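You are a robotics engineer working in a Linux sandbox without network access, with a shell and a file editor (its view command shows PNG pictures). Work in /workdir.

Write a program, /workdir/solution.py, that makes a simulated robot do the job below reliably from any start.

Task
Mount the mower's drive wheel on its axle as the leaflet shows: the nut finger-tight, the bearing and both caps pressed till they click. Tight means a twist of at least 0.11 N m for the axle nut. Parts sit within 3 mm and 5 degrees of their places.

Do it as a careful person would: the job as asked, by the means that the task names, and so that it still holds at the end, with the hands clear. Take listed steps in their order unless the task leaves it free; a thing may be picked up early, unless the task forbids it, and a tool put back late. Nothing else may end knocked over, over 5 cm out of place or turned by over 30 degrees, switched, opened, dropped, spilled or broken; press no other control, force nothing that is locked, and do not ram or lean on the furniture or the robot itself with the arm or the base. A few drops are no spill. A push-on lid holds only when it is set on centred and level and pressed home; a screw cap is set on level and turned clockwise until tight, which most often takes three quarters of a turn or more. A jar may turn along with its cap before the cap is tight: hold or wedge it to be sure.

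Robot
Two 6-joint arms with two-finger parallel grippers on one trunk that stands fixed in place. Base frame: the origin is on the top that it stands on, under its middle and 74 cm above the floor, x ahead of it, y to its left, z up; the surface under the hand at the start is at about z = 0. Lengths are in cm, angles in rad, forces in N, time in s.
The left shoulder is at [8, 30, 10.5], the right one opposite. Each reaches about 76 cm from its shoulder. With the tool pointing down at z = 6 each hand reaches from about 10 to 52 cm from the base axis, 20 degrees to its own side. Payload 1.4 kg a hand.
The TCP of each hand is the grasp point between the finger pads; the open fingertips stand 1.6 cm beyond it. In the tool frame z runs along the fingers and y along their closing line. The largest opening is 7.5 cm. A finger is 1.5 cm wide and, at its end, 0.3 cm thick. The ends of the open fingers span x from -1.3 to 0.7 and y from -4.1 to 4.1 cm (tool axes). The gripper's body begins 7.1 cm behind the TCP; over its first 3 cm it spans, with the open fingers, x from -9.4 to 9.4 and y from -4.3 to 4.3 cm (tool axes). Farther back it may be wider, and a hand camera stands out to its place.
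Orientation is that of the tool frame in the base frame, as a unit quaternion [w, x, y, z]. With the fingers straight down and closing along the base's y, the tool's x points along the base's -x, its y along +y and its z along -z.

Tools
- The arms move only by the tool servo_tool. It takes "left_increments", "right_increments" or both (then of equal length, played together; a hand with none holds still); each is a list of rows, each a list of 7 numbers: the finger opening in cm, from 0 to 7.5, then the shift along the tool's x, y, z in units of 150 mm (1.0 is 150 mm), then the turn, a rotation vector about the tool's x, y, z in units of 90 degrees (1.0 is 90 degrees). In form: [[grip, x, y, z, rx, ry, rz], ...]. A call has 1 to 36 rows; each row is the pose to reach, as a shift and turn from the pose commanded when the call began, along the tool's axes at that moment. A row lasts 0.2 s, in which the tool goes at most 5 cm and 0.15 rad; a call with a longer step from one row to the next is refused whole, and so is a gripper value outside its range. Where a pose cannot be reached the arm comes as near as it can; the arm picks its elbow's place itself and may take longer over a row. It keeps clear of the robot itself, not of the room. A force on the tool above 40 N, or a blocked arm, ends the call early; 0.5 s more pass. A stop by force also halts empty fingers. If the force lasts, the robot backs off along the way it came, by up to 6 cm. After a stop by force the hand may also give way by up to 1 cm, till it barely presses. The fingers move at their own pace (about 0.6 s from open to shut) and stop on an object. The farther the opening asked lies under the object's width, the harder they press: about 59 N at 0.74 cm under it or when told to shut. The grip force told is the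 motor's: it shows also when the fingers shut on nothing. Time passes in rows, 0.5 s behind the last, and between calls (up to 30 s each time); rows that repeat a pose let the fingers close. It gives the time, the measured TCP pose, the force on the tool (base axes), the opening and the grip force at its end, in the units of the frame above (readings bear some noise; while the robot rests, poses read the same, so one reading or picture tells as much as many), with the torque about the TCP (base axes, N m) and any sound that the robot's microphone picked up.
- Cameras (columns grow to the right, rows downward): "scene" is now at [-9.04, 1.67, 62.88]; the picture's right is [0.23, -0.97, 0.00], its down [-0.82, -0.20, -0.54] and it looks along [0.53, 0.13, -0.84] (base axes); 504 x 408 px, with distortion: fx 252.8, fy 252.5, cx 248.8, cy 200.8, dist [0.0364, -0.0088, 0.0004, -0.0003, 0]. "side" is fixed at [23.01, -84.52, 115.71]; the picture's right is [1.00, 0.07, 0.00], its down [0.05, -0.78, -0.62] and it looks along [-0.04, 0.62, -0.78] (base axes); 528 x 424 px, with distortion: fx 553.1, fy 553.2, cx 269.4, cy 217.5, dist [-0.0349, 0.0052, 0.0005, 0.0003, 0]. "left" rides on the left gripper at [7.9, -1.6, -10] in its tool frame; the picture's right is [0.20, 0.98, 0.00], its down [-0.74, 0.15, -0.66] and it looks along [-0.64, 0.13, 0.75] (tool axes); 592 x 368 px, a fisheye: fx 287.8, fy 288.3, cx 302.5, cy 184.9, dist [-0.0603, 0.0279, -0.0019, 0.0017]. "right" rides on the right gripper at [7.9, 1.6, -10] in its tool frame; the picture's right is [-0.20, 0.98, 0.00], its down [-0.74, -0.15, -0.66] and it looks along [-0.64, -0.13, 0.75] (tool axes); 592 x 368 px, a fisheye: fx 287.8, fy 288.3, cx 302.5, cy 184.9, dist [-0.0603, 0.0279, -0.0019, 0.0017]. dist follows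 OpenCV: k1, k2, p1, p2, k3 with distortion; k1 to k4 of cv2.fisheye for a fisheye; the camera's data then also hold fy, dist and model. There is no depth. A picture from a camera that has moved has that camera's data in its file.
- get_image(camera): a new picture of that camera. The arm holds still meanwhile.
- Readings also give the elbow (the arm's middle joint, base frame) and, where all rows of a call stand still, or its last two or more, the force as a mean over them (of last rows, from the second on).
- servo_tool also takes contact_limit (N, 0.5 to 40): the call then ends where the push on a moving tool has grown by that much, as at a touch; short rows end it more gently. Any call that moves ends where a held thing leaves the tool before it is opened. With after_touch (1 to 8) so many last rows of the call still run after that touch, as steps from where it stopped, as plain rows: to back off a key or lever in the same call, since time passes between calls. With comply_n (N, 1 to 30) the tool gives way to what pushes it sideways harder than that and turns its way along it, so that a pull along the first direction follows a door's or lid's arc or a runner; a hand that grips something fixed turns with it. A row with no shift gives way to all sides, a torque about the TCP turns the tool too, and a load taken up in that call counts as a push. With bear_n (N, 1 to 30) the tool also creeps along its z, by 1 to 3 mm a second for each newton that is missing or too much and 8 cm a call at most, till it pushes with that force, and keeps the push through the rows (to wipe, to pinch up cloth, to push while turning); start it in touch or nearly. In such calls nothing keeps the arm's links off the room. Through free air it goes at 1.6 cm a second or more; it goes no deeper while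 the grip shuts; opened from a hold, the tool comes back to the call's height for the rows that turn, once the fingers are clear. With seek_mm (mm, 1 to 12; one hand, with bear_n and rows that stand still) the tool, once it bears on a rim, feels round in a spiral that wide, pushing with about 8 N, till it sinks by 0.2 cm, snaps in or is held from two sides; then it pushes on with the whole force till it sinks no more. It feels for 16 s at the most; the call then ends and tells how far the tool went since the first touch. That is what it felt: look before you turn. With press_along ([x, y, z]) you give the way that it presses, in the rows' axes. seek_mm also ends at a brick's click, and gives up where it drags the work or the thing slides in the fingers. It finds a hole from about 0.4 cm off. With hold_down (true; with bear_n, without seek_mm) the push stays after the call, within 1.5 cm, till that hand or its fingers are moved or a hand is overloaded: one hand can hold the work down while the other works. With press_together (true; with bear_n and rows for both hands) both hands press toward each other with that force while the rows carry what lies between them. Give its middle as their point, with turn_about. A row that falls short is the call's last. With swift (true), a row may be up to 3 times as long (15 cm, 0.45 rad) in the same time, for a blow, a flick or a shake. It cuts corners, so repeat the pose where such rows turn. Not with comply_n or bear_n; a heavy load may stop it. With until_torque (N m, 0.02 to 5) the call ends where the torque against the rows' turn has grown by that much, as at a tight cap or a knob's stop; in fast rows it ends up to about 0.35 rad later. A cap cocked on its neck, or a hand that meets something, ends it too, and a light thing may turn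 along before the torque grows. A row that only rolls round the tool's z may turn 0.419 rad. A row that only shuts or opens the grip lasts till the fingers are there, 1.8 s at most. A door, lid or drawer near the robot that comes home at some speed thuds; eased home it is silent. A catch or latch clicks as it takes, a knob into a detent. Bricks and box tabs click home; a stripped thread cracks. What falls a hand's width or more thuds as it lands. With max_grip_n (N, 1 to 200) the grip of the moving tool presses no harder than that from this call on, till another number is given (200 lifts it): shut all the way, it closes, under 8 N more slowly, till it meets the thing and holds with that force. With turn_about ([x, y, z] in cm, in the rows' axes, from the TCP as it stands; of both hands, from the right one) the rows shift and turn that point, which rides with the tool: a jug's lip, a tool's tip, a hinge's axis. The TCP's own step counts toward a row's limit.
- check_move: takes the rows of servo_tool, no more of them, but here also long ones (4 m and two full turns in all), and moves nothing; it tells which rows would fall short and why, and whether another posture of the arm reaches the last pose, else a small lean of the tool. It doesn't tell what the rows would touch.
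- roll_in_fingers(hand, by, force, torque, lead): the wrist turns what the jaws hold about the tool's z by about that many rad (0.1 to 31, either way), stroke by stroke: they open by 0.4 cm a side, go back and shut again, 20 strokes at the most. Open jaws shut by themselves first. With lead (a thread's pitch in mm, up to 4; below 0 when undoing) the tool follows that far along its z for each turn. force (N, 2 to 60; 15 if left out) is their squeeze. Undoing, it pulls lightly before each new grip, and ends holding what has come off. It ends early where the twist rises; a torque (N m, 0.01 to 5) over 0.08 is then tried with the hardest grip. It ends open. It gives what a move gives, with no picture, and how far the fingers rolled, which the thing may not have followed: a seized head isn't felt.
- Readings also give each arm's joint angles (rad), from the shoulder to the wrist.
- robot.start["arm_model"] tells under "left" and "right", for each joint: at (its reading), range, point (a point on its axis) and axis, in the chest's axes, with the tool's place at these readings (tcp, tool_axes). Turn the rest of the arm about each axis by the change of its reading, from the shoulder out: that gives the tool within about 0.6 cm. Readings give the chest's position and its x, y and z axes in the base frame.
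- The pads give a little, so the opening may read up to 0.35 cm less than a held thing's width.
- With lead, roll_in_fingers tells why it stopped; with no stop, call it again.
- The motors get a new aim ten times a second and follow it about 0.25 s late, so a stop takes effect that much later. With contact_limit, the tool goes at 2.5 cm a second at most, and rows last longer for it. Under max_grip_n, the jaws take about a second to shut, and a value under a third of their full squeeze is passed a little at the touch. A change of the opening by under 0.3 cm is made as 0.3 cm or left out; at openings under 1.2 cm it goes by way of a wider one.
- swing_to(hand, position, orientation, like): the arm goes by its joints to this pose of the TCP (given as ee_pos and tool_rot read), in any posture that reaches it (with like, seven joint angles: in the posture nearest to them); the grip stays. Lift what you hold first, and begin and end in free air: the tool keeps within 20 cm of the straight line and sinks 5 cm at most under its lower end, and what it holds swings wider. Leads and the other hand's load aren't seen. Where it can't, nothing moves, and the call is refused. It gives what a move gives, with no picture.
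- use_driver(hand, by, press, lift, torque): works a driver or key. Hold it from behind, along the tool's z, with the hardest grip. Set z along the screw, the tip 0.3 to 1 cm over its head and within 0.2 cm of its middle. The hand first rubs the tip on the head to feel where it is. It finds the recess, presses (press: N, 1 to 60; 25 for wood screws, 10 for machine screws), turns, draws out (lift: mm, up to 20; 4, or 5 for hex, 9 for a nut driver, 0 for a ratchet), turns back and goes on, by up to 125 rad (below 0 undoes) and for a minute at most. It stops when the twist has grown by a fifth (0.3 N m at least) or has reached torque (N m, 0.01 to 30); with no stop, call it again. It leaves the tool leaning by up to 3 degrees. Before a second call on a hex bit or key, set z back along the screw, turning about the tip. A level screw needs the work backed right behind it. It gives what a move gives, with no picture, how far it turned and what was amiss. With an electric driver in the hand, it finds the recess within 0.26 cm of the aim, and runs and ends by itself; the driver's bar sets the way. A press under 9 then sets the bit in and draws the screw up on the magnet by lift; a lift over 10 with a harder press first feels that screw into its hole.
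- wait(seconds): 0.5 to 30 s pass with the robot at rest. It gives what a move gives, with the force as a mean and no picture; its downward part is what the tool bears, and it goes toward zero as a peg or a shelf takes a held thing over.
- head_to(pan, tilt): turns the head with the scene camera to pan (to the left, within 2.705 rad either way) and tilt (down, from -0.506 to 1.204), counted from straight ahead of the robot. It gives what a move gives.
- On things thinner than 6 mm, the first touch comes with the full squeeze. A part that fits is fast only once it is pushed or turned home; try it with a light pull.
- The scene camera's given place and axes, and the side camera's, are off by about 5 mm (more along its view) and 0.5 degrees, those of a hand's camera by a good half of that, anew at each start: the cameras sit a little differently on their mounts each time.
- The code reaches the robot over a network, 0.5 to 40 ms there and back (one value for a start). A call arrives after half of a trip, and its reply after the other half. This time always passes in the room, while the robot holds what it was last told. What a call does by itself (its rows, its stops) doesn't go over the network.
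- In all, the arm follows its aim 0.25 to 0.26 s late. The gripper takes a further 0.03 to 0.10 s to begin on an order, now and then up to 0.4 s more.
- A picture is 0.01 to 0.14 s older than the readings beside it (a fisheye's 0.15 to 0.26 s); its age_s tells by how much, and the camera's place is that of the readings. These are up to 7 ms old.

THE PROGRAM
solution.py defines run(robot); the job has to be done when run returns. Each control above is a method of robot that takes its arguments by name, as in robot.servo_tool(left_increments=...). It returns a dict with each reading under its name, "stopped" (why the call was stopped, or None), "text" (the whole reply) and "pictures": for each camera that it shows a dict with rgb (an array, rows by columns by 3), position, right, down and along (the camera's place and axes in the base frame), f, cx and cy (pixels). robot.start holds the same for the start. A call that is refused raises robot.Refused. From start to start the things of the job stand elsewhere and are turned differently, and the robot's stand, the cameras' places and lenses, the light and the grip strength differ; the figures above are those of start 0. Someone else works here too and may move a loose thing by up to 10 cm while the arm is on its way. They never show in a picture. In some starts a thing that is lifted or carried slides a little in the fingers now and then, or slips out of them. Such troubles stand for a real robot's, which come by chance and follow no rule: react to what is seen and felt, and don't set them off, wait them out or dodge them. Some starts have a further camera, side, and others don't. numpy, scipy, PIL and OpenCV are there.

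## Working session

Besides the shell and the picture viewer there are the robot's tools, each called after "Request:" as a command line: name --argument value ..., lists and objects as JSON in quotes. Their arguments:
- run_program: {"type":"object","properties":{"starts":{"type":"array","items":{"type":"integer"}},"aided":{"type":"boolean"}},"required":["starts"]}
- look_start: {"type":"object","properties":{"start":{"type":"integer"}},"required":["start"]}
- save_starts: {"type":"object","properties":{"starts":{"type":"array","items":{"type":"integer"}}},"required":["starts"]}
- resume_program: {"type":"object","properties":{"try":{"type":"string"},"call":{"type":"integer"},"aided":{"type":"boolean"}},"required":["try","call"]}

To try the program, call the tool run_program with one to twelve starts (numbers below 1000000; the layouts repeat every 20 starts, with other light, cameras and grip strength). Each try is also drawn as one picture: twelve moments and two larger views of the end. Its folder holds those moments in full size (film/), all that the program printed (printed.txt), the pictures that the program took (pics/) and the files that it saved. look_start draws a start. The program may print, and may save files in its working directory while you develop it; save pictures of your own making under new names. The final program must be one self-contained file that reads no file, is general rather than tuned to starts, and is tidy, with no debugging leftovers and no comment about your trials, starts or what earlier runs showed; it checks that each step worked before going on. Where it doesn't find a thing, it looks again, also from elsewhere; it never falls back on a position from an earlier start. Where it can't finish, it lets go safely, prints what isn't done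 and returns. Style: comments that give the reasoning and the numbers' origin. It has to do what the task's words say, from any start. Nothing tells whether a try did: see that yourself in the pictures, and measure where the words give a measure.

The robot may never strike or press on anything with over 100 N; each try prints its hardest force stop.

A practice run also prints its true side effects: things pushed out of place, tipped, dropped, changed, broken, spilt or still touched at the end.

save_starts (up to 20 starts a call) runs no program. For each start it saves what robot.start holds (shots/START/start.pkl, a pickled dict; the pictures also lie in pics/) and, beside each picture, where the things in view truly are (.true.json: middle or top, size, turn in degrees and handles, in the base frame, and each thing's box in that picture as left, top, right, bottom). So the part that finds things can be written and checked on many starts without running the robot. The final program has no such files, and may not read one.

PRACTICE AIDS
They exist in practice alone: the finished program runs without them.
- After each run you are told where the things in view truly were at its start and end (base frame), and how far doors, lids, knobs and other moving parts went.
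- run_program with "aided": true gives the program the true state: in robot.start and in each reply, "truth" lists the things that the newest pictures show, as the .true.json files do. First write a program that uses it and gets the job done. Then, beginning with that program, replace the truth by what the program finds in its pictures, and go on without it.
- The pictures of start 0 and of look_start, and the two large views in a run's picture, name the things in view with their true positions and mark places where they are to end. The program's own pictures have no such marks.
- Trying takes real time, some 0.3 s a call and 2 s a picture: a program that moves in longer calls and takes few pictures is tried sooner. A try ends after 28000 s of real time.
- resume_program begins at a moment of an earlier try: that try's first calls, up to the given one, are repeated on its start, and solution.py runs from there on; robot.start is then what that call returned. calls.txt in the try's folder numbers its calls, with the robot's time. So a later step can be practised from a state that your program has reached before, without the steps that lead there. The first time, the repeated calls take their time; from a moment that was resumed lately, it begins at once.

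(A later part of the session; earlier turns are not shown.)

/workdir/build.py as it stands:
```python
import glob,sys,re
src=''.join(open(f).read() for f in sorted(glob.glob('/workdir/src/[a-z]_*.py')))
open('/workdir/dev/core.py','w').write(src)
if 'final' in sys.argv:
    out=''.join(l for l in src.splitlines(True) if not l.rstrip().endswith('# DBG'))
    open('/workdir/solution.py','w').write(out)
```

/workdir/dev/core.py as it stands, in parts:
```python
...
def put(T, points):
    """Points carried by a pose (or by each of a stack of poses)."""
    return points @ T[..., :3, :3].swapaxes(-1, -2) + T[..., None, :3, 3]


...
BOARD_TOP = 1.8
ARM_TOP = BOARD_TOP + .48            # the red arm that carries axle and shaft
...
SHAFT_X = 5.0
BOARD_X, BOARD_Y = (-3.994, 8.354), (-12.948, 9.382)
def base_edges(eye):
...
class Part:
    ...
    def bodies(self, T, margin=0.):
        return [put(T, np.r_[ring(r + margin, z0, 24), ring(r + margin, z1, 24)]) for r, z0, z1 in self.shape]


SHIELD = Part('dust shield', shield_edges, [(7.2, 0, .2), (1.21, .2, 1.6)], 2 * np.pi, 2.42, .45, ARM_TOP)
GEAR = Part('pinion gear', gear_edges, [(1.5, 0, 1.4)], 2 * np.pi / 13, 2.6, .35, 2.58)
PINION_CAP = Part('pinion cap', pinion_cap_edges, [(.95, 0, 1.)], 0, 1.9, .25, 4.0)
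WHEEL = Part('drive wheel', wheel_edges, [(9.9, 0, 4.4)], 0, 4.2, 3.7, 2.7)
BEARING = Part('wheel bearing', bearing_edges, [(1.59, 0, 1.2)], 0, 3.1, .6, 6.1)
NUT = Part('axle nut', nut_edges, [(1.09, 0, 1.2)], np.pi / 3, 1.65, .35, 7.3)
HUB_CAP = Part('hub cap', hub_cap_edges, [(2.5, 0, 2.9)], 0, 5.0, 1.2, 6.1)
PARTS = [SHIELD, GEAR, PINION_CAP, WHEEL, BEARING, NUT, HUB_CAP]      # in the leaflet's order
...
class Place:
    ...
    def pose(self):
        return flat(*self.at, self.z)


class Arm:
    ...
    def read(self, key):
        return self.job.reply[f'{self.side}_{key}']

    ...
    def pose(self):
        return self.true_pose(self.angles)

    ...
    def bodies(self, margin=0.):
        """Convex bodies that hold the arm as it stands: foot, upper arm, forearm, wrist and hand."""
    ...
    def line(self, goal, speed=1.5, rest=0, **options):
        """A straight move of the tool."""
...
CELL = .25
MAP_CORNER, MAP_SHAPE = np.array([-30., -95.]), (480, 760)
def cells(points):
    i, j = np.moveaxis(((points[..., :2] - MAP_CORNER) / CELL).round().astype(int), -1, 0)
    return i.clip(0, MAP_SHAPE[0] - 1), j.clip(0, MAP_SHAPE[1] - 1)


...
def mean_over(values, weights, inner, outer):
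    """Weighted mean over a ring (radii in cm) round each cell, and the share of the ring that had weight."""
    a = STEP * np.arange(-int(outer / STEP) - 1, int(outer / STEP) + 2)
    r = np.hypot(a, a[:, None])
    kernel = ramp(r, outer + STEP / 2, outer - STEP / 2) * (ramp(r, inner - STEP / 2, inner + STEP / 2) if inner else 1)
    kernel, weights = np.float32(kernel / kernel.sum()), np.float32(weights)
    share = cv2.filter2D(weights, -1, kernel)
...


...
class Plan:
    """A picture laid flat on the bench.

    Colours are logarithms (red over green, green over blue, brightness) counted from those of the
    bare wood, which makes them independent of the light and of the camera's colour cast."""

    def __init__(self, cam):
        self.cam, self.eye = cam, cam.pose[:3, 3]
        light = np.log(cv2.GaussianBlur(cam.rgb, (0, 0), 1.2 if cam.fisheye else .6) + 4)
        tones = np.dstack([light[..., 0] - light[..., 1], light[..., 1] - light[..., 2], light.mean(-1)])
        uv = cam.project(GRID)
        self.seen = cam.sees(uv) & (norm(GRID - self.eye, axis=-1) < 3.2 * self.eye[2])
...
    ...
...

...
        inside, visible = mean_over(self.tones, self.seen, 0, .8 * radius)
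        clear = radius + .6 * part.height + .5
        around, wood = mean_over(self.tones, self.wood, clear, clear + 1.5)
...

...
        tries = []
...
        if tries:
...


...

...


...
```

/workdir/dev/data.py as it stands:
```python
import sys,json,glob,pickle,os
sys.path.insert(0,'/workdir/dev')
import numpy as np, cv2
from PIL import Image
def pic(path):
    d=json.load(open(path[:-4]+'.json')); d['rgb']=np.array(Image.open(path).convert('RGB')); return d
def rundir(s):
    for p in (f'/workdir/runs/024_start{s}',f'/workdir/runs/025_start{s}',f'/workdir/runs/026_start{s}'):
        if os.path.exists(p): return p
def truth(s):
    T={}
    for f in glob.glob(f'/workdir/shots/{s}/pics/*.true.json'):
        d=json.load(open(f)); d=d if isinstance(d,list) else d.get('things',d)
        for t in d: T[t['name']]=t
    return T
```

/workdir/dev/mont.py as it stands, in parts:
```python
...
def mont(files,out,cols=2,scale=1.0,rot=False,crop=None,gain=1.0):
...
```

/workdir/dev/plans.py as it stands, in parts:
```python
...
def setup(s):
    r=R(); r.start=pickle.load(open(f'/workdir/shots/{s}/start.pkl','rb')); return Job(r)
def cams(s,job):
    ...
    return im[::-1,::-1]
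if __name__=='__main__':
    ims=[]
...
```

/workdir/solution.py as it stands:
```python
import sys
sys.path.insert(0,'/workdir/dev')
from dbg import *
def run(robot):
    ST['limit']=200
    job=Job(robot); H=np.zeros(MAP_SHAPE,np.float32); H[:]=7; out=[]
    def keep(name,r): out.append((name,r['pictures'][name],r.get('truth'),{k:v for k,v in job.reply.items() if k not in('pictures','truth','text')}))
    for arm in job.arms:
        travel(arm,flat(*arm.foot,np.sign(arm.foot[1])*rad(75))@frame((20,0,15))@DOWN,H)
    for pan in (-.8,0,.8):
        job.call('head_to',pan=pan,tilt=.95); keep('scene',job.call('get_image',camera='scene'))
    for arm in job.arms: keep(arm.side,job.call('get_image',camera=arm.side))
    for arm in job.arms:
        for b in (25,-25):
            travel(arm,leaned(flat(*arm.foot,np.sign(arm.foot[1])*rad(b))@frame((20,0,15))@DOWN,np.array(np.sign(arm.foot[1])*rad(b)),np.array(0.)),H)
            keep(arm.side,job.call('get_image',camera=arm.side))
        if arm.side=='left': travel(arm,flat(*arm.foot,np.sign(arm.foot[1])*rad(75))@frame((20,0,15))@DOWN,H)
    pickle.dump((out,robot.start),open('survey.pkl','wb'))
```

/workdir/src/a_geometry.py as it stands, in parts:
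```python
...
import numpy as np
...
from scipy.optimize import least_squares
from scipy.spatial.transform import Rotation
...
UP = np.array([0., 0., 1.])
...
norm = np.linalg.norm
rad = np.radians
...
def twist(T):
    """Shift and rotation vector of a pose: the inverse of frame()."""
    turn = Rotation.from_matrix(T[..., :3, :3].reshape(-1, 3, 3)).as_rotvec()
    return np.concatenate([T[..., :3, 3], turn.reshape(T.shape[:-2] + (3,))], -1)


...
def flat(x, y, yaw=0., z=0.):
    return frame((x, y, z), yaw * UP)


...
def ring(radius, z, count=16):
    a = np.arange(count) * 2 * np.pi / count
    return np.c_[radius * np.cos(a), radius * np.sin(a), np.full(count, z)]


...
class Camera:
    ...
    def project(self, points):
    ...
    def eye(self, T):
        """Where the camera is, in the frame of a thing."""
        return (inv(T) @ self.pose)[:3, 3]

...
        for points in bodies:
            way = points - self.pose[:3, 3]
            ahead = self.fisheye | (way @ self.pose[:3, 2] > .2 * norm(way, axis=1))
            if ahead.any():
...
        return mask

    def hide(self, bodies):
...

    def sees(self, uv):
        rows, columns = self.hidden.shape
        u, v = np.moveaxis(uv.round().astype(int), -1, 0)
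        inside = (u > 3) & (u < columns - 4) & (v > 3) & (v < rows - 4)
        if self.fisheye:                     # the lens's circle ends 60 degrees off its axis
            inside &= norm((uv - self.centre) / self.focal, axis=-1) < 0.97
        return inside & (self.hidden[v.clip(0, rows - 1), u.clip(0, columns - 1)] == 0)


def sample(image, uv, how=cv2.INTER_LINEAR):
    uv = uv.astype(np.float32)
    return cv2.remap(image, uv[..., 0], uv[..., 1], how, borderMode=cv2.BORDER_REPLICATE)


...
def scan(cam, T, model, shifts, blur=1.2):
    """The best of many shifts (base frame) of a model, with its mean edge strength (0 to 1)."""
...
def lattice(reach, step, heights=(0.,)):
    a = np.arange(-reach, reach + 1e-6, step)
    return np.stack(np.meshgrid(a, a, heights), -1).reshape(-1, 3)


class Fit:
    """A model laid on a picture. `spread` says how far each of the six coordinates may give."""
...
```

```bash
cd /workdir && cat > src/e_finding.py <<'E'


# ---------------------------------------------------------------- finding things by their colour

STEP = 2 * CELL
GRID = np.stack(np.meshgrid(*(c + STEP * np.arange(n // 2) for c, n in zip(MAP_CORNER, MAP_SHAPE)), 0., indexing='ij'), -1)[:, :, 0]
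# Each part's mean colour against the wood (see Plan), and how far that varies with view and gloss.
COLOURS = {SHIELD: ((-.21, -.20, -.45), (.04, .04, .15)), GEAR: ((-.17, -.15, -.3), (.05, .05, .25)),
           PINION_CAP: ((.3, .52, .25), (.13, .22, .22)), WHEEL: ((-.22, -.19, .53), (.05, .05, .22)),
           BEARING: ((-.17, -.14, .12), (.04, .04, .24)), NUT: ((0., .48, -.14), (.06, .17, .3)),
           HUB_CAP: ((1.05, -.21, -.15), (.25, .08, .4))}


def ramp(value, zero, one):
    return np.clip((value - zero) / (one - zero), 0, 1)


def mean_over(values, weights, inner, outer):
    """Weighted mean over a ring (radii in cm) round each cell, and the share of the ring that had weight."""
    a = STEP * np.arange(-int(outer / STEP) - 1, int(outer / STEP) + 2)
    r = np.hypot(a, a[:, None])
    kernel = ramp(r, outer + STEP / 2, outer - STEP / 2) * (ramp(r, inner - STEP / 2, inner + STEP / 2) if inner else 1)
    kernel, weights = np.float32(kernel / kernel.sum()), np.float32(weights)
    share = cv2.filter2D(weights, -1, kernel)
    return cv2.filter2D(values * weights[..., None], -1, kernel) / np.maximum(share, .02)[..., None], share


def peaks(values, apart):
    return values >= cv2.dilate(np.float32(values), np.ones((2 * int(apart / STEP) + 1,) * 2)) - 1e-6


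class Plan:
    """A picture laid flat on the bench.

    Colours are logarithms (red over green, green over blue, brightness) counted from those of the
    bare wood, which makes them independent of the light and of the camera's colour cast."""

    def __init__(self, cam):
        self.cam, self.eye = cam, cam.pose[:3, 3]
        light = np.log(cv2.GaussianBlur(cam.rgb, (0, 0), 1.2 if cam.fisheye else .6) + 4)
        tones = np.dstack([light[..., 0] - light[..., 1], light[..., 1] - light[..., 2], light.mean(-1)])
        uv = cam.project(GRID)
        self.seen = cam.sees(uv) & (norm(GRID - self.eye, axis=-1) < 3.2 * self.eye[2])
        # The wood is the reddest large surface before the robot.
        ahead = sample(tones, uv)[self.seen & (norm(GRID - (10, 0, 0), axis=-1) < 62) & (GRID[..., 0] > -10)]
        if len(ahead):
            tones -= np.median(ahead[ahead[:, 0] > np.percentile(ahead[:, 0], 90) - .15], axis=0)
        self.tones = sample(tones, uv)
        # Grey things and walls lie 0.2 under the wood in red; the pegboard is 0.2 yellower.
        red, yellow, _ = cv2.split(cv2.GaussianBlur(tones, (0, 0), 1.))
        pegboard = cv2.GaussianBlur((yellow - red).clip(-.2, .25), (0, 0), 2.5) > .105
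        self.wood_pixels = np.uint8((red > -.125) & (red < .2) & (np.abs(yellow - red) < .2) & ~pegboard)
        self.wood = self.seen & (sample(self.wood_pixels, uv, cv2.INTER_NEAREST) > 0)

    def beneath(self, cell, height):
        """The place (x, y) of something this high that covers a cell."""
        return (self.eye + (cell - self.eye) * (1 - height / self.eye[2]))[..., :2]

    def spots(self, part):
        """Patches of the part's size and colour with wood round them, as (likeness, place)."""
        colour, give = np.array(COLOURS[part])
        radius = part.radius / (1 - .6 * part.height / self.eye[2])
        inside, visible = mean_over(self.tones, self.seen, 0, .8 * radius)
        clear = radius + .6 * part.height + .5
        around, wood = mean_over(self.tones, self.wood, clear, clear + 1.5)
        wood = wood / np.maximum(mean_over(self.tones, self.seen, clear, clear + 1.5)[1], .3)
        off = (inside - around - colour) / give
        likeness = ramp(wood, .3, .85) * ramp(visible, .4, 1) / (1 + (off ** 2).mean(-1) ** 2 / 2)
        found = peaks(np.where(likeness > .03, off @ (colour / give), -99), part.radius + 1) & (likeness > .03)
        return list(zip(likeness[found], self.beneath(GRID[found], .6 * part.height)))

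    def board(self):
        """The best fit of the base round the reddest patches: one of them is its arm."""
        red = mean_over(self.tones * self.seen[..., None], np.ones_like(self.seen), 0, 4.5)[0][..., 0]
        found = peaks(red, 5) & (red > .1)
        tries = []
        for middle in self.beneath(GRID[found][np.argsort(-red[found])[:4]], ARM_TOP):
            for yaw in rad(np.arange(0, 360, 4)):
                T = flat(*middle, yaw) @ flat(-SHAFT_X / 2, 0)
                tries.append(scan(self.cam, T, base_edges(self.cam.eye(T)), lattice(1.6, .4)))
        if tries:
            return Fit(self.cam, base_edges, max(tries, key=lambda t: t[0])[1], np.r_[1, 1, .01, rad([.05, .05, 3])], (3, 2, 1.5))


def map_clutter(plans, bodies):
    """How high the things on and round the bench may be, leaving out these known bodies.

    A ray that ends on wood met nothing on its way, so whatever stands on a cell ends under the
    lowest such ray. Cells that no picture shows are taken to be like the nearest that one does."""
    levels = np.array([0, 1, 2, 3.5, 5, 7, 9, 12, 15, 19, 24, 30, 38, 50])
    seen, free = np.zeros((2, len(levels) - 1) + GRID.shape[:2], bool)
    for plan in plans:
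        bare = plan.wood_pixels | plan.cam.cover(bodies)
        for k, z in enumerate(levels[:-1]):
            uv = plan.cam.project(GRID + z * UP)
            sees = plan.cam.sees(uv)
            seen[k] |= sees
            free[k] |= sees & (sample(bare, uv, cv2.INTER_NEAREST) > 0)
    heights = ((seen & ~np.logical_or.accumulate(free)) * levels[1:, None, None]).max(0)
    heights = heights[tuple(distance_transform_edt(~seen[0], return_distances=False, return_indices=True))]
    heights = cv2.morphologyEx(np.float32(heights), cv2.MORPH_OPEN, np.ones((2, 2)))       # drops specks of grain
    return heights.repeat(2, 0).repeat(2, 1)
E
python3 - <<'E'
p='src/a_geometry.py'; s=open(p).read()
a=s.index('    def hide(self, bodies):'); b=s.index('    def sees(self, uv):')
s=s[:a]+'''    def cover(self, bodies):
        """The pixels that convex bodies (lists of points) cover."""
        mask = np.zeros_like(self.hidden)
        for points in bodies:
            way = points - self.pose[:3, 3]
            ahead = self.fisheye | (way @ self.pose[:3, 2] > .2 * norm(way, axis=1))
            if ahead.any():
                cv2.fillConvexPoly(mask, cv2.convexHull(self.project(points[ahead]).round().astype(np.int32)), 1)
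        return mask

    def hide(self, bodies):
        self.hidden |= self.cover(bodies)

'''+s[b:]
s=s.replace('from scipy.optimize','from scipy.ndimage import distance_transform_edt\nfrom scipy.optimize')
open(p,'w').write(s)
E
python3 build.py; cat > dev/evalspots.py <<'E'
from plans import *
import time
for s in range(20):
    job=setup(s); T=truth(s); S={p:[] for p in PARTS}; line=''; boards=[]
    for cam in cams(s,job):
        pl=Plan(cam)
        for p in PARTS: S[p]+=[(a,b,cam.name) for a,b in pl.spots(p)]
        if cam.name in('007_scene',) or (s==12 and cam.name=='000_scene'):
            f=pl.board(); boards.append((round(f.share,2),np.round(twist(f.pose)[[0,1,5]]*[1,1,57.3],1)))
    for p in PARTS:
        if p.name not in T: line+=' | ?'; continue
        c=np.array(T[p.name]['centre'][:2]); good=[x for x in S[p] if norm(x[1]-c)<3.5]; bad=[x for x in S[p] if norm(x[1]-c)>=3.5]
        g=max([x for x in good if 'scene' in x[2]],key=lambda x:x[0],default=(0,c,'')); h=max([x[0] for x in good if 'scene' not in x[2]],default=0); b=max(bad,key=lambda x:x[0],default=(0,c,''))
        line+=f" | {g[0]:.2f}/{h:.2f} e{norm(g[1]-c):.1f}"+(f" X{b[0]:.2f}@{b[1][0]:.0f},{b[1][1]:.0f}{b[2][4]}" if b[0]>.25 else '')
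    print(s,line[2:],*boards[0],flush=True)
E
cd dev; time python3 evalspots.py
```

```text
0  1.00/1.00 e0.8 X0.67@1,0s | 0.66/0.92 e2.6 X0.82@43,3l | 1.00/1.00 e1.7 X0.29@31,-37r | 0.00/0.04 e0.0 X0.73@31,48s | 1.00/0.97 e2.2 X0.99@45,7r | 1.00/1.00 e1.7 X0.71@39,-62r | 0.98/0.00 e2.3 0.93 [28.1 16.2  0.2]
1  1.00/0.00 e1.0 X0.79@-0,-1s | 1.00/0.73 e0.3 X0.92@17,18s | 0.98/0.00 e0.2 X0.32@14,-11s | 0.11/0.55 e3.0 X0.51@63,20s | 0.99/0.00 e0.5 X0.82@67,-11l | 1.00/0.00 e0.7 X0.73@40,-38s | 1.00/0.89 e0.7 X0.42@36,26s 0.95 [31.7 26.1  0.3]
2  0.99/0.99 e0.6 X0.56@0,1s | 1.00/0.00 e1.5 X0.98@23,23s | 0.96/0.00 e1.0 | 0.00/0.04 e0.0 X0.96@21,66s | 0.99/0.00 e1.7 X0.79@52,69l | 1.00/0.00 e1.1 X0.75@46,-42r | 0.99/0.00 e1.8 X0.29@36,38s 0.97 [32.3 37.   0.4]
3  1.00/0.07 e1.2 X0.66@-1,-1s | 1.00/0.00 e0.2 X0.82@27,-23s | 0.97/0.00 e0.3 X0.27@32,-50r | 1.00/0.43 e2.1 X0.44@61,-4s | 0.95/0.00 e0.6 X0.96@20,-0s | 1.00/0.00 e0.8 X0.56@39,-48s | 1.00/1.00 e0.8 0.96 [31.5 16.1 -0.1]
4  1.00/0.08 e1.2 X0.63@-1,0s | 1.00/0.00 e1.1 X0.84@26,-1s | 0.62/0.00 e1.4 X0.29@28,-41r | 0.07/0.00 e3.0 X0.45@63,13s | 1.00/0.00 e0.9 X0.81@20,15s | 1.00/0.00 e1.8 X0.67@40,-38s | 1.00/0.97 e1.5 X0.28@37,26s 0.97 [32.4 26.5 -0.2]
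5  0.99/0.00 e1.3 X0.56@-1,0s | 1.00/1.00 e0.5 X0.87@20,-23s | 1.00/0.94 e0.8 | 0.28/0.00 e2.8 X0.40@58,-1s | 1.00/0.00 e0.7 X0.77@42,-23r | 1.00/0.00 e0.8 X0.67@36,-62r | 0.95/0.00 e1.0 0.96 [26.  15.6  0.3]
6  1.00/1.00 e1.1 X0.65@0,0s | 1.00/0.97 e1.9 X0.94@28,-31s | 1.00/0.40 e1.0 X0.26@32,-51r | 1.00/0.03 e3.4 X0.40@65,-4s | 1.00/0.00 e0.9 X0.76@49,12s | 1.00/0.00 e1.3 X0.66@44,-64r | 0.96/0.95 e2.3 X0.27@38,16s 0.99 [32.9 16.3 -0.4]
7  1.00/1.00 e1.6 X0.72@-0,-0s | 1.00/0.00 e0.5 X0.89@21,18s | 0.98/0.99 e0.5 | 0.24/0.81 e3.3 X0.49@38,91s | 1.00/0.00 e0.5 X0.87@28,-18s | 0.99/0.00 e1.1 X0.66@44,-50s | 1.00/0.00 e0.9 X0.27@36,26s 0.97 [31.4 26.3 -0.2]
8  1.00/0.09 e1.5 X0.81@0,-1s | 0.98/0.85 e2.1 X0.73@8,-24s | 1.00/0.00 e1.3 X0.26@33,-51r | 1.00/0.00 e2.6 X0.95@37,40s | 0.93/0.00 e1.4 X0.63@57,-6s | 1.00/0.75 e1.1 X0.60@41,-50s | 0.97/0.08 e3.1 0.93 [32.7 15.7  0.4]
9  0.99/0.12 e0.6 X0.87@-0,0s | 0.87/0.77 e1.7 X0.74@11,-18s | 1.00/0.00 e1.4 | 1.00/0.04 e3.1 X0.99@64,24s | 0.96/0.00 e1.0 X0.70@41,20l | 0.98/0.00 e1.1 X0.57@-12,-53s | 1.00/0.00 e1.5 X0.61@37,8s 0.98 [ 34.7  10.6 -45.3]
10  1.00/0.10 e0.3 X0.58@-0,-0s | 0.97/0.00 e0.7 X0.98@7,22s | 1.00/0.00 e0.6 X0.29@8,-13s | 0.22/0.00 e2.7 X0.41@58,0s | 1.00/0.00 e0.3 X0.92@19,-25s | 0.99/0.00 e0.3 X0.71@40,-67r | 1.00/0.21 e1.1 X0.27@31,15s 0.98 [26.4 15.6  0.3]
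11  1.00/0.03 e0.6 X0.59@-1,1s | 0.92/0.99 e0.9 X0.97@55,57l | 1.00/0.09 e1.5 X0.30@36,-31r | 0.04/1.00 e2.2 X0.70@35,50l | 1.00/0.98 e1.2 X0.98@55,56l | 1.00/0.99 e0.8 X0.93@38,-56r | 1.00/0.99 e0.9 0.9 [26.1 16.5 -0. ]
12  0.04/0.96 e2.5 X0.43@-1,1s | 0.94/0.44 e0.9 X0.79@25,-24s | 0.99/0.00 e0.4 | 1.00/0.00 e1.2 X0.31@67,-91s | 1.00/0.00 e0.2 X0.56@7,22s | 0.98/0.00 e0.6 X0.45@52,-36r | 0.00/0.00 e0.0 X0.28@36,-13s 0.97 [ 31.3 -13.5   0.4]
13  1.00/1.00 e0.8 X0.77@-0,-0s | 1.00/0.20 e0.7 X0.98@28,-93r | 1.00/0.19 e1.1 X0.94@28,-10l | 0.99/0.99 e3.4 X1.00@42,42s | 1.00/0.99 e0.7 X1.00@33,-23l | 1.00/0.99 e0.5 X0.91@26,-17l | 0.99/0.97 e1.5 0.96 [32.7 16.2 -0.6]
14  0.98/0.61 e1.0 X0.81@-0,0s | 0.99/0.83 e1.7 X0.78@52,3l | 1.00/1.00 e0.6 X0.27@32,-50r | 0.05/0.74 e3.3 X0.36@62,10s | 0.97/0.99 e1.6 X0.81@40,35r | 1.00/0.99 e0.5 X0.68@44,-60r | 1.00/0.99 e1.6 0.95 [32.4 16.4  0. ]
15  1.00/0.59 e0.8 X0.71@-0,-1s | 1.00/0.07 e0.1 X0.98@27,-83r | 0.68/0.55 e0.3 | 0.03/0.73 e2.4 X0.44@63,11s | 0.98/0.79 e0.4 X0.92@68,-16r | 0.93/0.98 e0.4 X0.76@39,-41r | 1.00/1.00 e0.9 X0.31@36,26s 0.96 [31.4 26.2 -0.1]
16  1.00/0.07 e2.5 X0.72@-1,1s | 0.97/1.00 e1.3 X0.81@16,-18s | 1.00/1.00 e1.3 X1.00@24,-25l | 0.04/0.21 e2.2 X0.46@59,-59r | 1.00/0.04 e1.6 X0.96@35,-22r | 1.00/0.98 e2.0 X0.66@39,-40r | 0.96/0.04 e2.4 X0.37@33,26r 0.95 [33.2 27.2 -0.5]
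17  1.00/0.70 e1.0 X0.68@-1,-0s | 1.00/0.62 e0.6 X0.97@4,38s | 1.00/0.94 e1.2 | 0.12/0.57 e3.3 X0.45@52,1s | 1.00/1.00 e0.6 X1.00@20,-19r | 1.00/0.00 e1.0 X0.88@34,-61r | 0.98/0.00 e1.5 0.98 [21.6 16.6 -0.1]
18  1.00/1.00 e0.9 X0.70@-0,-1s | 1.00/0.03 e0.3 X0.71@7,-22s | 1.00/1.00 e0.5 X0.27@54,-9r | 1.00/0.84 e0.2 X0.35@61,-68s | 0.99/1.00 e0.5 X0.96@17,-29s | 0.99/0.91 e1.4 X0.65@39,-49s | 0.95/0.78 e1.2 X0.50@34,17l 0.95 [31.1 15.4  0.1]
19  1.00/0.23 e0.6 X0.72@0,0s | 1.00/0.98 e0.2 X0.91@4,38s | 1.00/0.40 e0.3 X0.35@28,-49r | 0.03/0.58 e3.4 X0.38@54,2s | 0.86/0.00 e0.1 X0.97@18,1s | 1.00/0.05 e0.2 X0.76@32,-58r | 0.99/0.99 e2.1 0.86 [21.9 16.2  0.2]
real	2m6.223s
user	2m3.276s
sys	0m0.951s
```

```bash
cd /workdir && python3 - <<'E'
p='src/e_finding.py'; s=open(p).read()
a=s.index("        radius = part.radius / (1 - .6"); b=s.index("    def board(self):")
s=s[:a]+'''        height = part.height * (1 if part is WHEEL else .6)      # the wheel shows by its light top
        radius = part.radius / (1 - height / self.eye[2])
        inside, visible = mean_over(self.tones, self.seen, 0, .8 * radius)
        clear = radius + .6 * part.height + .5
        around, wood = mean_over(self.tones, self.wood, clear, clear + 2)
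        wood += .75 * (1 - mean_over(self.tones, self.seen, clear, clear + 2)[1])    # what is hidden may be wood
        off = (inside - around - colour) / give
        likeness = ramp(wood, .5, .97) * ramp(visible, .3, 1) * np.exp(-(off ** 2).sum(-1) / 10)
        found = peaks(np.where(likeness > .03, off @ (colour / give), -99), part.radius + 1) & (likeness > .03)
        return list(zip(likeness[found], self.beneath(GRID[found], height)))

'''+s[b:]
s=s.replace("< 3.2 * self.eye[2])","< 2.6 * self.eye[2])")
open(p,'w').write(s)
E
python3 build.py; cat > dev/evalspots.py <<'E'
from plans import *
B={0:(28.1,16.2,.2),1:(31.7,26.1,.3),2:(32.3,37,.4),3:(31.5,16.1,0),4:(32.4,26.5,0),5:(26,15.6,.3),6:(32.9,16.3,-.4),7:(31.4,26.3,0),8:(32.7,15.7,.4),9:(34.7,10.6,-45.3),10:(26.4,15.6,.3),11:(26.1,16.5,0),12:(31.3,-13.5,.4),13:(32.7,16.2,-.6),14:(32.4,16.4,0),15:(31.4,26.2,0),16:(33.2,27.2,-.5),17:(21.6,16.6,0),18:(31.1,15.4,0),19:(21.9,16.2,.2)}
def fixed(s,job):
    base=flat(*B[s][:2],rad(B[s][2]))
    bodies=[put(base,np.array([(x,y,z) for x in BOARD_X for y in BOARD_Y for z in (0,BOARD_TOP)])),np.r_[ring(6,0),ring(5,2)]]
    bodies+=[np.array([(x,a.foot[1]+y,0) for x in (1,11) for y in (-11,11)]) for a in job.arms]
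    return bodies
if __name__=='__main__':
  for s in range(20):
    job=setup(s); T=truth(s); S={p:[] for p in PARTS}; line=''
    for cam in cams(s,job):
        cam.hide(fixed(s,job)[cam.fisheye:]); pl=Plan(cam)
        for p in PARTS: S[p]+=[(a,b,cam.name) for a,b in pl.spots(p)]
    for p in PARTS:
        if p.name not in T: line+=' | ?'; continue
        c=np.array(T[p.name]['centre'][:2]); tol=lambda x:(3.5 if 'scene' in x[2] else 6.5)+(p is WHEEL)*3
        good=[x for x in S[p] if norm(x[1]-c)<tol(x)]; bad=[x for x in S[p] if norm(x[1]-c)>=tol(x)]
        o={GEAR:BEARING,BEARING:GEAR}.get(p); cross=0
        if o and o.name in T:
            oc=np.array(T[o.name]['centre'][:2]); cross=max([x[0] for x in bad if norm(x[1]-oc)<tol(x)],default=0); bad=[x for x in bad if norm(x[1]-oc)>=tol(x)]
        g=max([x for x in good if 'scene' in x[2]],key=lambda x:x[0],default=(0,c,'')); h=max([x[0] for x in good if 'scene' not in x[2]],default=0); b=max(bad,key=lambda x:x[0],default=(0,c,''))
        line+=f" | {g[0]:.2f}/{h:.2f} e{norm(g[1]-c):.1f}"+(f' c{cross:.2f}' if o else '')+(f" X{b[0]:.2f}@{b[1][0]:.0f},{b[1][1]:.0f}{b[2][4]}" if b[0]>.35 else '')
    print(s,line[2:].replace('0.','.'),flush=True)
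E
cd dev; time python3 evalspots.py
```

```text
0  .99/.99 e.8 | .64/.66 e2.6 c.76 X.40@15,-46r | 1.00/.99 e1.8 X.44@31,-37r | .45/.35 e2.6 X.42@56,30l | 1.00/.88 e2.2 c.54 X.62@43,-52s | .98/.89 e1.7 X.63@49,-6s | .94/.00 e2.3
1  .99/.00 e1.1 | .99/.71 e.3 c.88 X.49@42,-36s | .95/.00 e.4 X.53@14,-11s | .16/.45 e2.6 | .97/.00 e.5 c.80 X.42@25,23s | .97/.00 e.7 X.62@52,4s | .99/.76 e.7
2  .97/.73 e1.1 | .99/.00 e1.5 c.94 X.64@16,89s | .92/.00 e1.0 X.45@-6,46s | .97/.10 e2.1 | .96/.00 e1.5 c.78 X.47@52,69l | .97/.00 e1.1 X.58@9,57l | .96/.00 e1.8
3  .99/.06 e1.1 | .98/.00 e.2 c.81 X.36@24,14s | .89/.00 e.2 X.43@-6,25s | .99/.45 e.4 | .91/.00 e.6 c.92 X.46@36,-76s | .95/.00 e.8 X.60@69,40s | .99/.94 e.8
4  1.00/.23 e.8 | 1.00/.00 e1.1 c.83 X.45@28,-84r | .72/.00 e1.4 X.44@-5,36s | .04/.03 e2.8 | .97/.00 e.9 c.82 X.39@46,-40s | .97/.00 e1.8 X.70@21,-12s | .99/.85 e1.5
5  .96/.03 e1.5 | .98/.98 e.4 c.85 X.38@54,57l | .98/.90 e.8 X.45@12,11s | .25/.08 e2.7 | .96/.00 e.7 c.79 X.51@54,57l | .99/.00 e.8 X.61@63,45s | .91/.00 e1.0
6  .99/.84 e1.0 | .97/.92 e1.9 c.91 X.38@21,-44s | 1.00/.28 e1.0 X.43@33,-23s | .89/.04 e.8 | .98/.00 e.9 c.78 X.41@56,57l | .99/.00 e1.3 X.61@50,60s | .90/.78 e2.3
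7  1.00/.89 e1.1 | .99/.00 e.5 c.86 X.38@20,-33s | .94/.74 e.1 X.45@31,-11s | .14/.21 e3.6 | .98/.00 e.5 c.84 X.45@59,67l | .96/.00 e1.1 X.59@60,-28s | .98/.00 e1.0
8  1.00/.10 e1.5 | .95/.77 e2.1 c.73 | .98/.00 e1.3 X.45@47,2s | .99/.03 e1.2 | .91/.00 e1.4 c.72 X.36@49,-52r | 1.00/.80 e1.1 X.60@30,72s | .92/.04 e2.4
9  .96/.17 e1.0 | .85/.47 e1.9 c.61 X.61@87,18s | .98/.00 e1.4 X.44@18,-34s | 1.00/.04 e1.5 | .71/.00 e.8 c.70 X.60@86,18s | .95/.00 e1.1 X.61@36,26s | .98/.00 e1.5
10  .99/.15 e.3 | .92/.00 e.7 c.78 | .97/.00 e.6 X.51@8,-13s | .20/.07 e2.5 X.44@53,-3r | .98/.00 e.5 c.88 X.45@41,-52s | .95/.00 e.3 X.60@47,-7s | .99/.09 e1.2
11  .99/.06 e.6 | .87/.79 e.9 c.83 X.56@55,56l | .99/.36 e1.3 X.52@36,-31r | .05/.76 e2.9 | .99/.95 e1.2 c.73 X.69@55,56l | .98/.97 e.8 X.62@47,-6s | 1.00/.95 e.9
12  .06/.80 e2.1 | .06/.29 e1.8 c.71 X.43@59,32l | .96/.00 e.4 X.44@37,-32s | .95/.00 e.8 | .91/.00 e.2 c.31 X.41@60,32l | .94/.00 e.6 X.62@22,-58s | .00/.03 e.0
13  .99/.90 e.8 X.36@37,36s | 1.00/.07 e1.4 c.87 | .98/.89 e1.1 X.46@26,-22r | .95/.75 e2.3 X.40@61,2s | .97/1.00 e.7 c.83 X.44@55,56l | .98/.95 e.5 X.62@54,-7s | .95/.71 e1.5
14  .93/.54 e1.0 | .95/.71 e1.7 c.82 X.39@26,-89r | .99/.98 e.6 X.44@33,-22r | .05/.42 e1.2 | .95/.97 e1.6 c.65 X.37@63,64l | .98/.94 e.4 X.64@51,-8r | .97/.92 e1.6
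15  1.00/.53 e.8 | .99/.10 e.1 c.80 X.68@27,-83r | .80/.34 e.3 X.45@-6,36s | .10/.50 e1.9 | .94/.80 e.4 c.84 X.67@68,-16r | .90/.95 e.4 X.62@53,3s | .98/.85 e.9
16  1.00/.05 e2.5 | .94/.97 e1.3 c.82 X.35@26,54s | .98/.99 e1.3 X.48@49,21s | .04/.24 e6.1 X.38@17,84l | 1.00/.19 e1.6 c.81 X.43@57,-89s | 1.00/.93 e2.0 X.62@55,3s | .91/.10 e2.4
17  .98/.47 e1.0 | .99/.71 e.6 c.85 X.61@53,59l | .99/.90 e1.2 X.47@14,-19s | .13/.32 e2.6 | .98/.90 e.6 c.99 X.80@53,59l | .98/.34 e1.0 X.64@34,-61r | .92/.05 e1.5
18  1.00/.89 e.9 | .99/.08 e.3 c.76 X.53@26,-90r | .99/.99 e.5 X.43@33,-23r | .82/.56 e2.3 | .98/.98 e.5 c.89 X.49@60,61l | .88/.62 e1.4 X.62@52,-7s | .92/.49 e.5
19  1.00/.38 e.6 | .96/.78 e.5 c.55 X.68@19,-94s | .95/.25 e1.2 X.52@9,-5s | .26/.42 e2.6 | .85/.00 e.1 c.91 X.50@20,-94s | .99/.45 e.2 X.61@10,55l | .96/.86 e1.7
real	1m27.110s
user	1m25.400s
sys	0m1.089s
```

```bash
cd /workdir && python3 - <<'E'
p='src/e_finding.py'; s=open(p).read()
a=s.index("        off = (inside - around - colour) / give"); b=s.index("        return list(zip(likeness[found]")
s=s[:a]+'''        seen, wanted = (inside - around) / give, colour / give
        strength = seen @ wanted / (wanted @ wanted)
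        likeness = ramp(wood, .5, .97) * ramp(visible, .3, .85) * ramp(strength, .3, .6)
        likeness *= np.exp(-((seen - wanted) ** 2).sum(-1) / 10)
        found = peaks(strength * (likeness > .03), part.radius + 1) & (likeness > .03)
'''+s[b:]
open(p,'w').write(s)
E
python3 build.py; cat > dev/hull.py <<'E'
from evalspots import *
import time
ims=[]
for s in map(int,sys.argv[1:]):
    job=setup(s); T=truth(s); plans=[Plan(c) for c in cams(s,job) if not c.fisheye]; bodies=fixed(s,job)[:1]
    for p in PARTS:
        sp=max([x for pl in plans for x in pl.spots(p) if p.name in T and norm(x[1]-T[p.name]['centre'][:2])<4],key=lambda x:x[0],default=None)
        if sp: bodies+=p.bodies(flat(*sp[1]),1.)
        elif p.name in T: bodies+=p.bodies(flat(*T[p.name]['centre'][:2]),1.)
    t=time.time(); H=map_clutter(plans,bodies); print(time.time()-t)
    im=cv2.applyColorMap(np.uint8(np.sqrt(H/50)*255),cv2.COLORMAP_TURBO)
    for n,t in T.items():
        i,j=cells(np.array(t['centre'])); cv2.circle(im,(int(j),int(i)),int(max(t['size'][:2])*2),(255,255,255),1)
    ims.append(im[::-1,::-1])
mont(ims,'/tmp/m1.png',3,.8)
E
cd dev; python3 hull.py 0 2 6 8 9 12 14 18 19
```

```text
0.36426568031311035
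0.3769526481628418
0.35595130920410156
0.34908056259155273
0.3656959533691406
0.10093498229980469
0.34293079376220703
0.3430674076080322
0.33475637435913086
```

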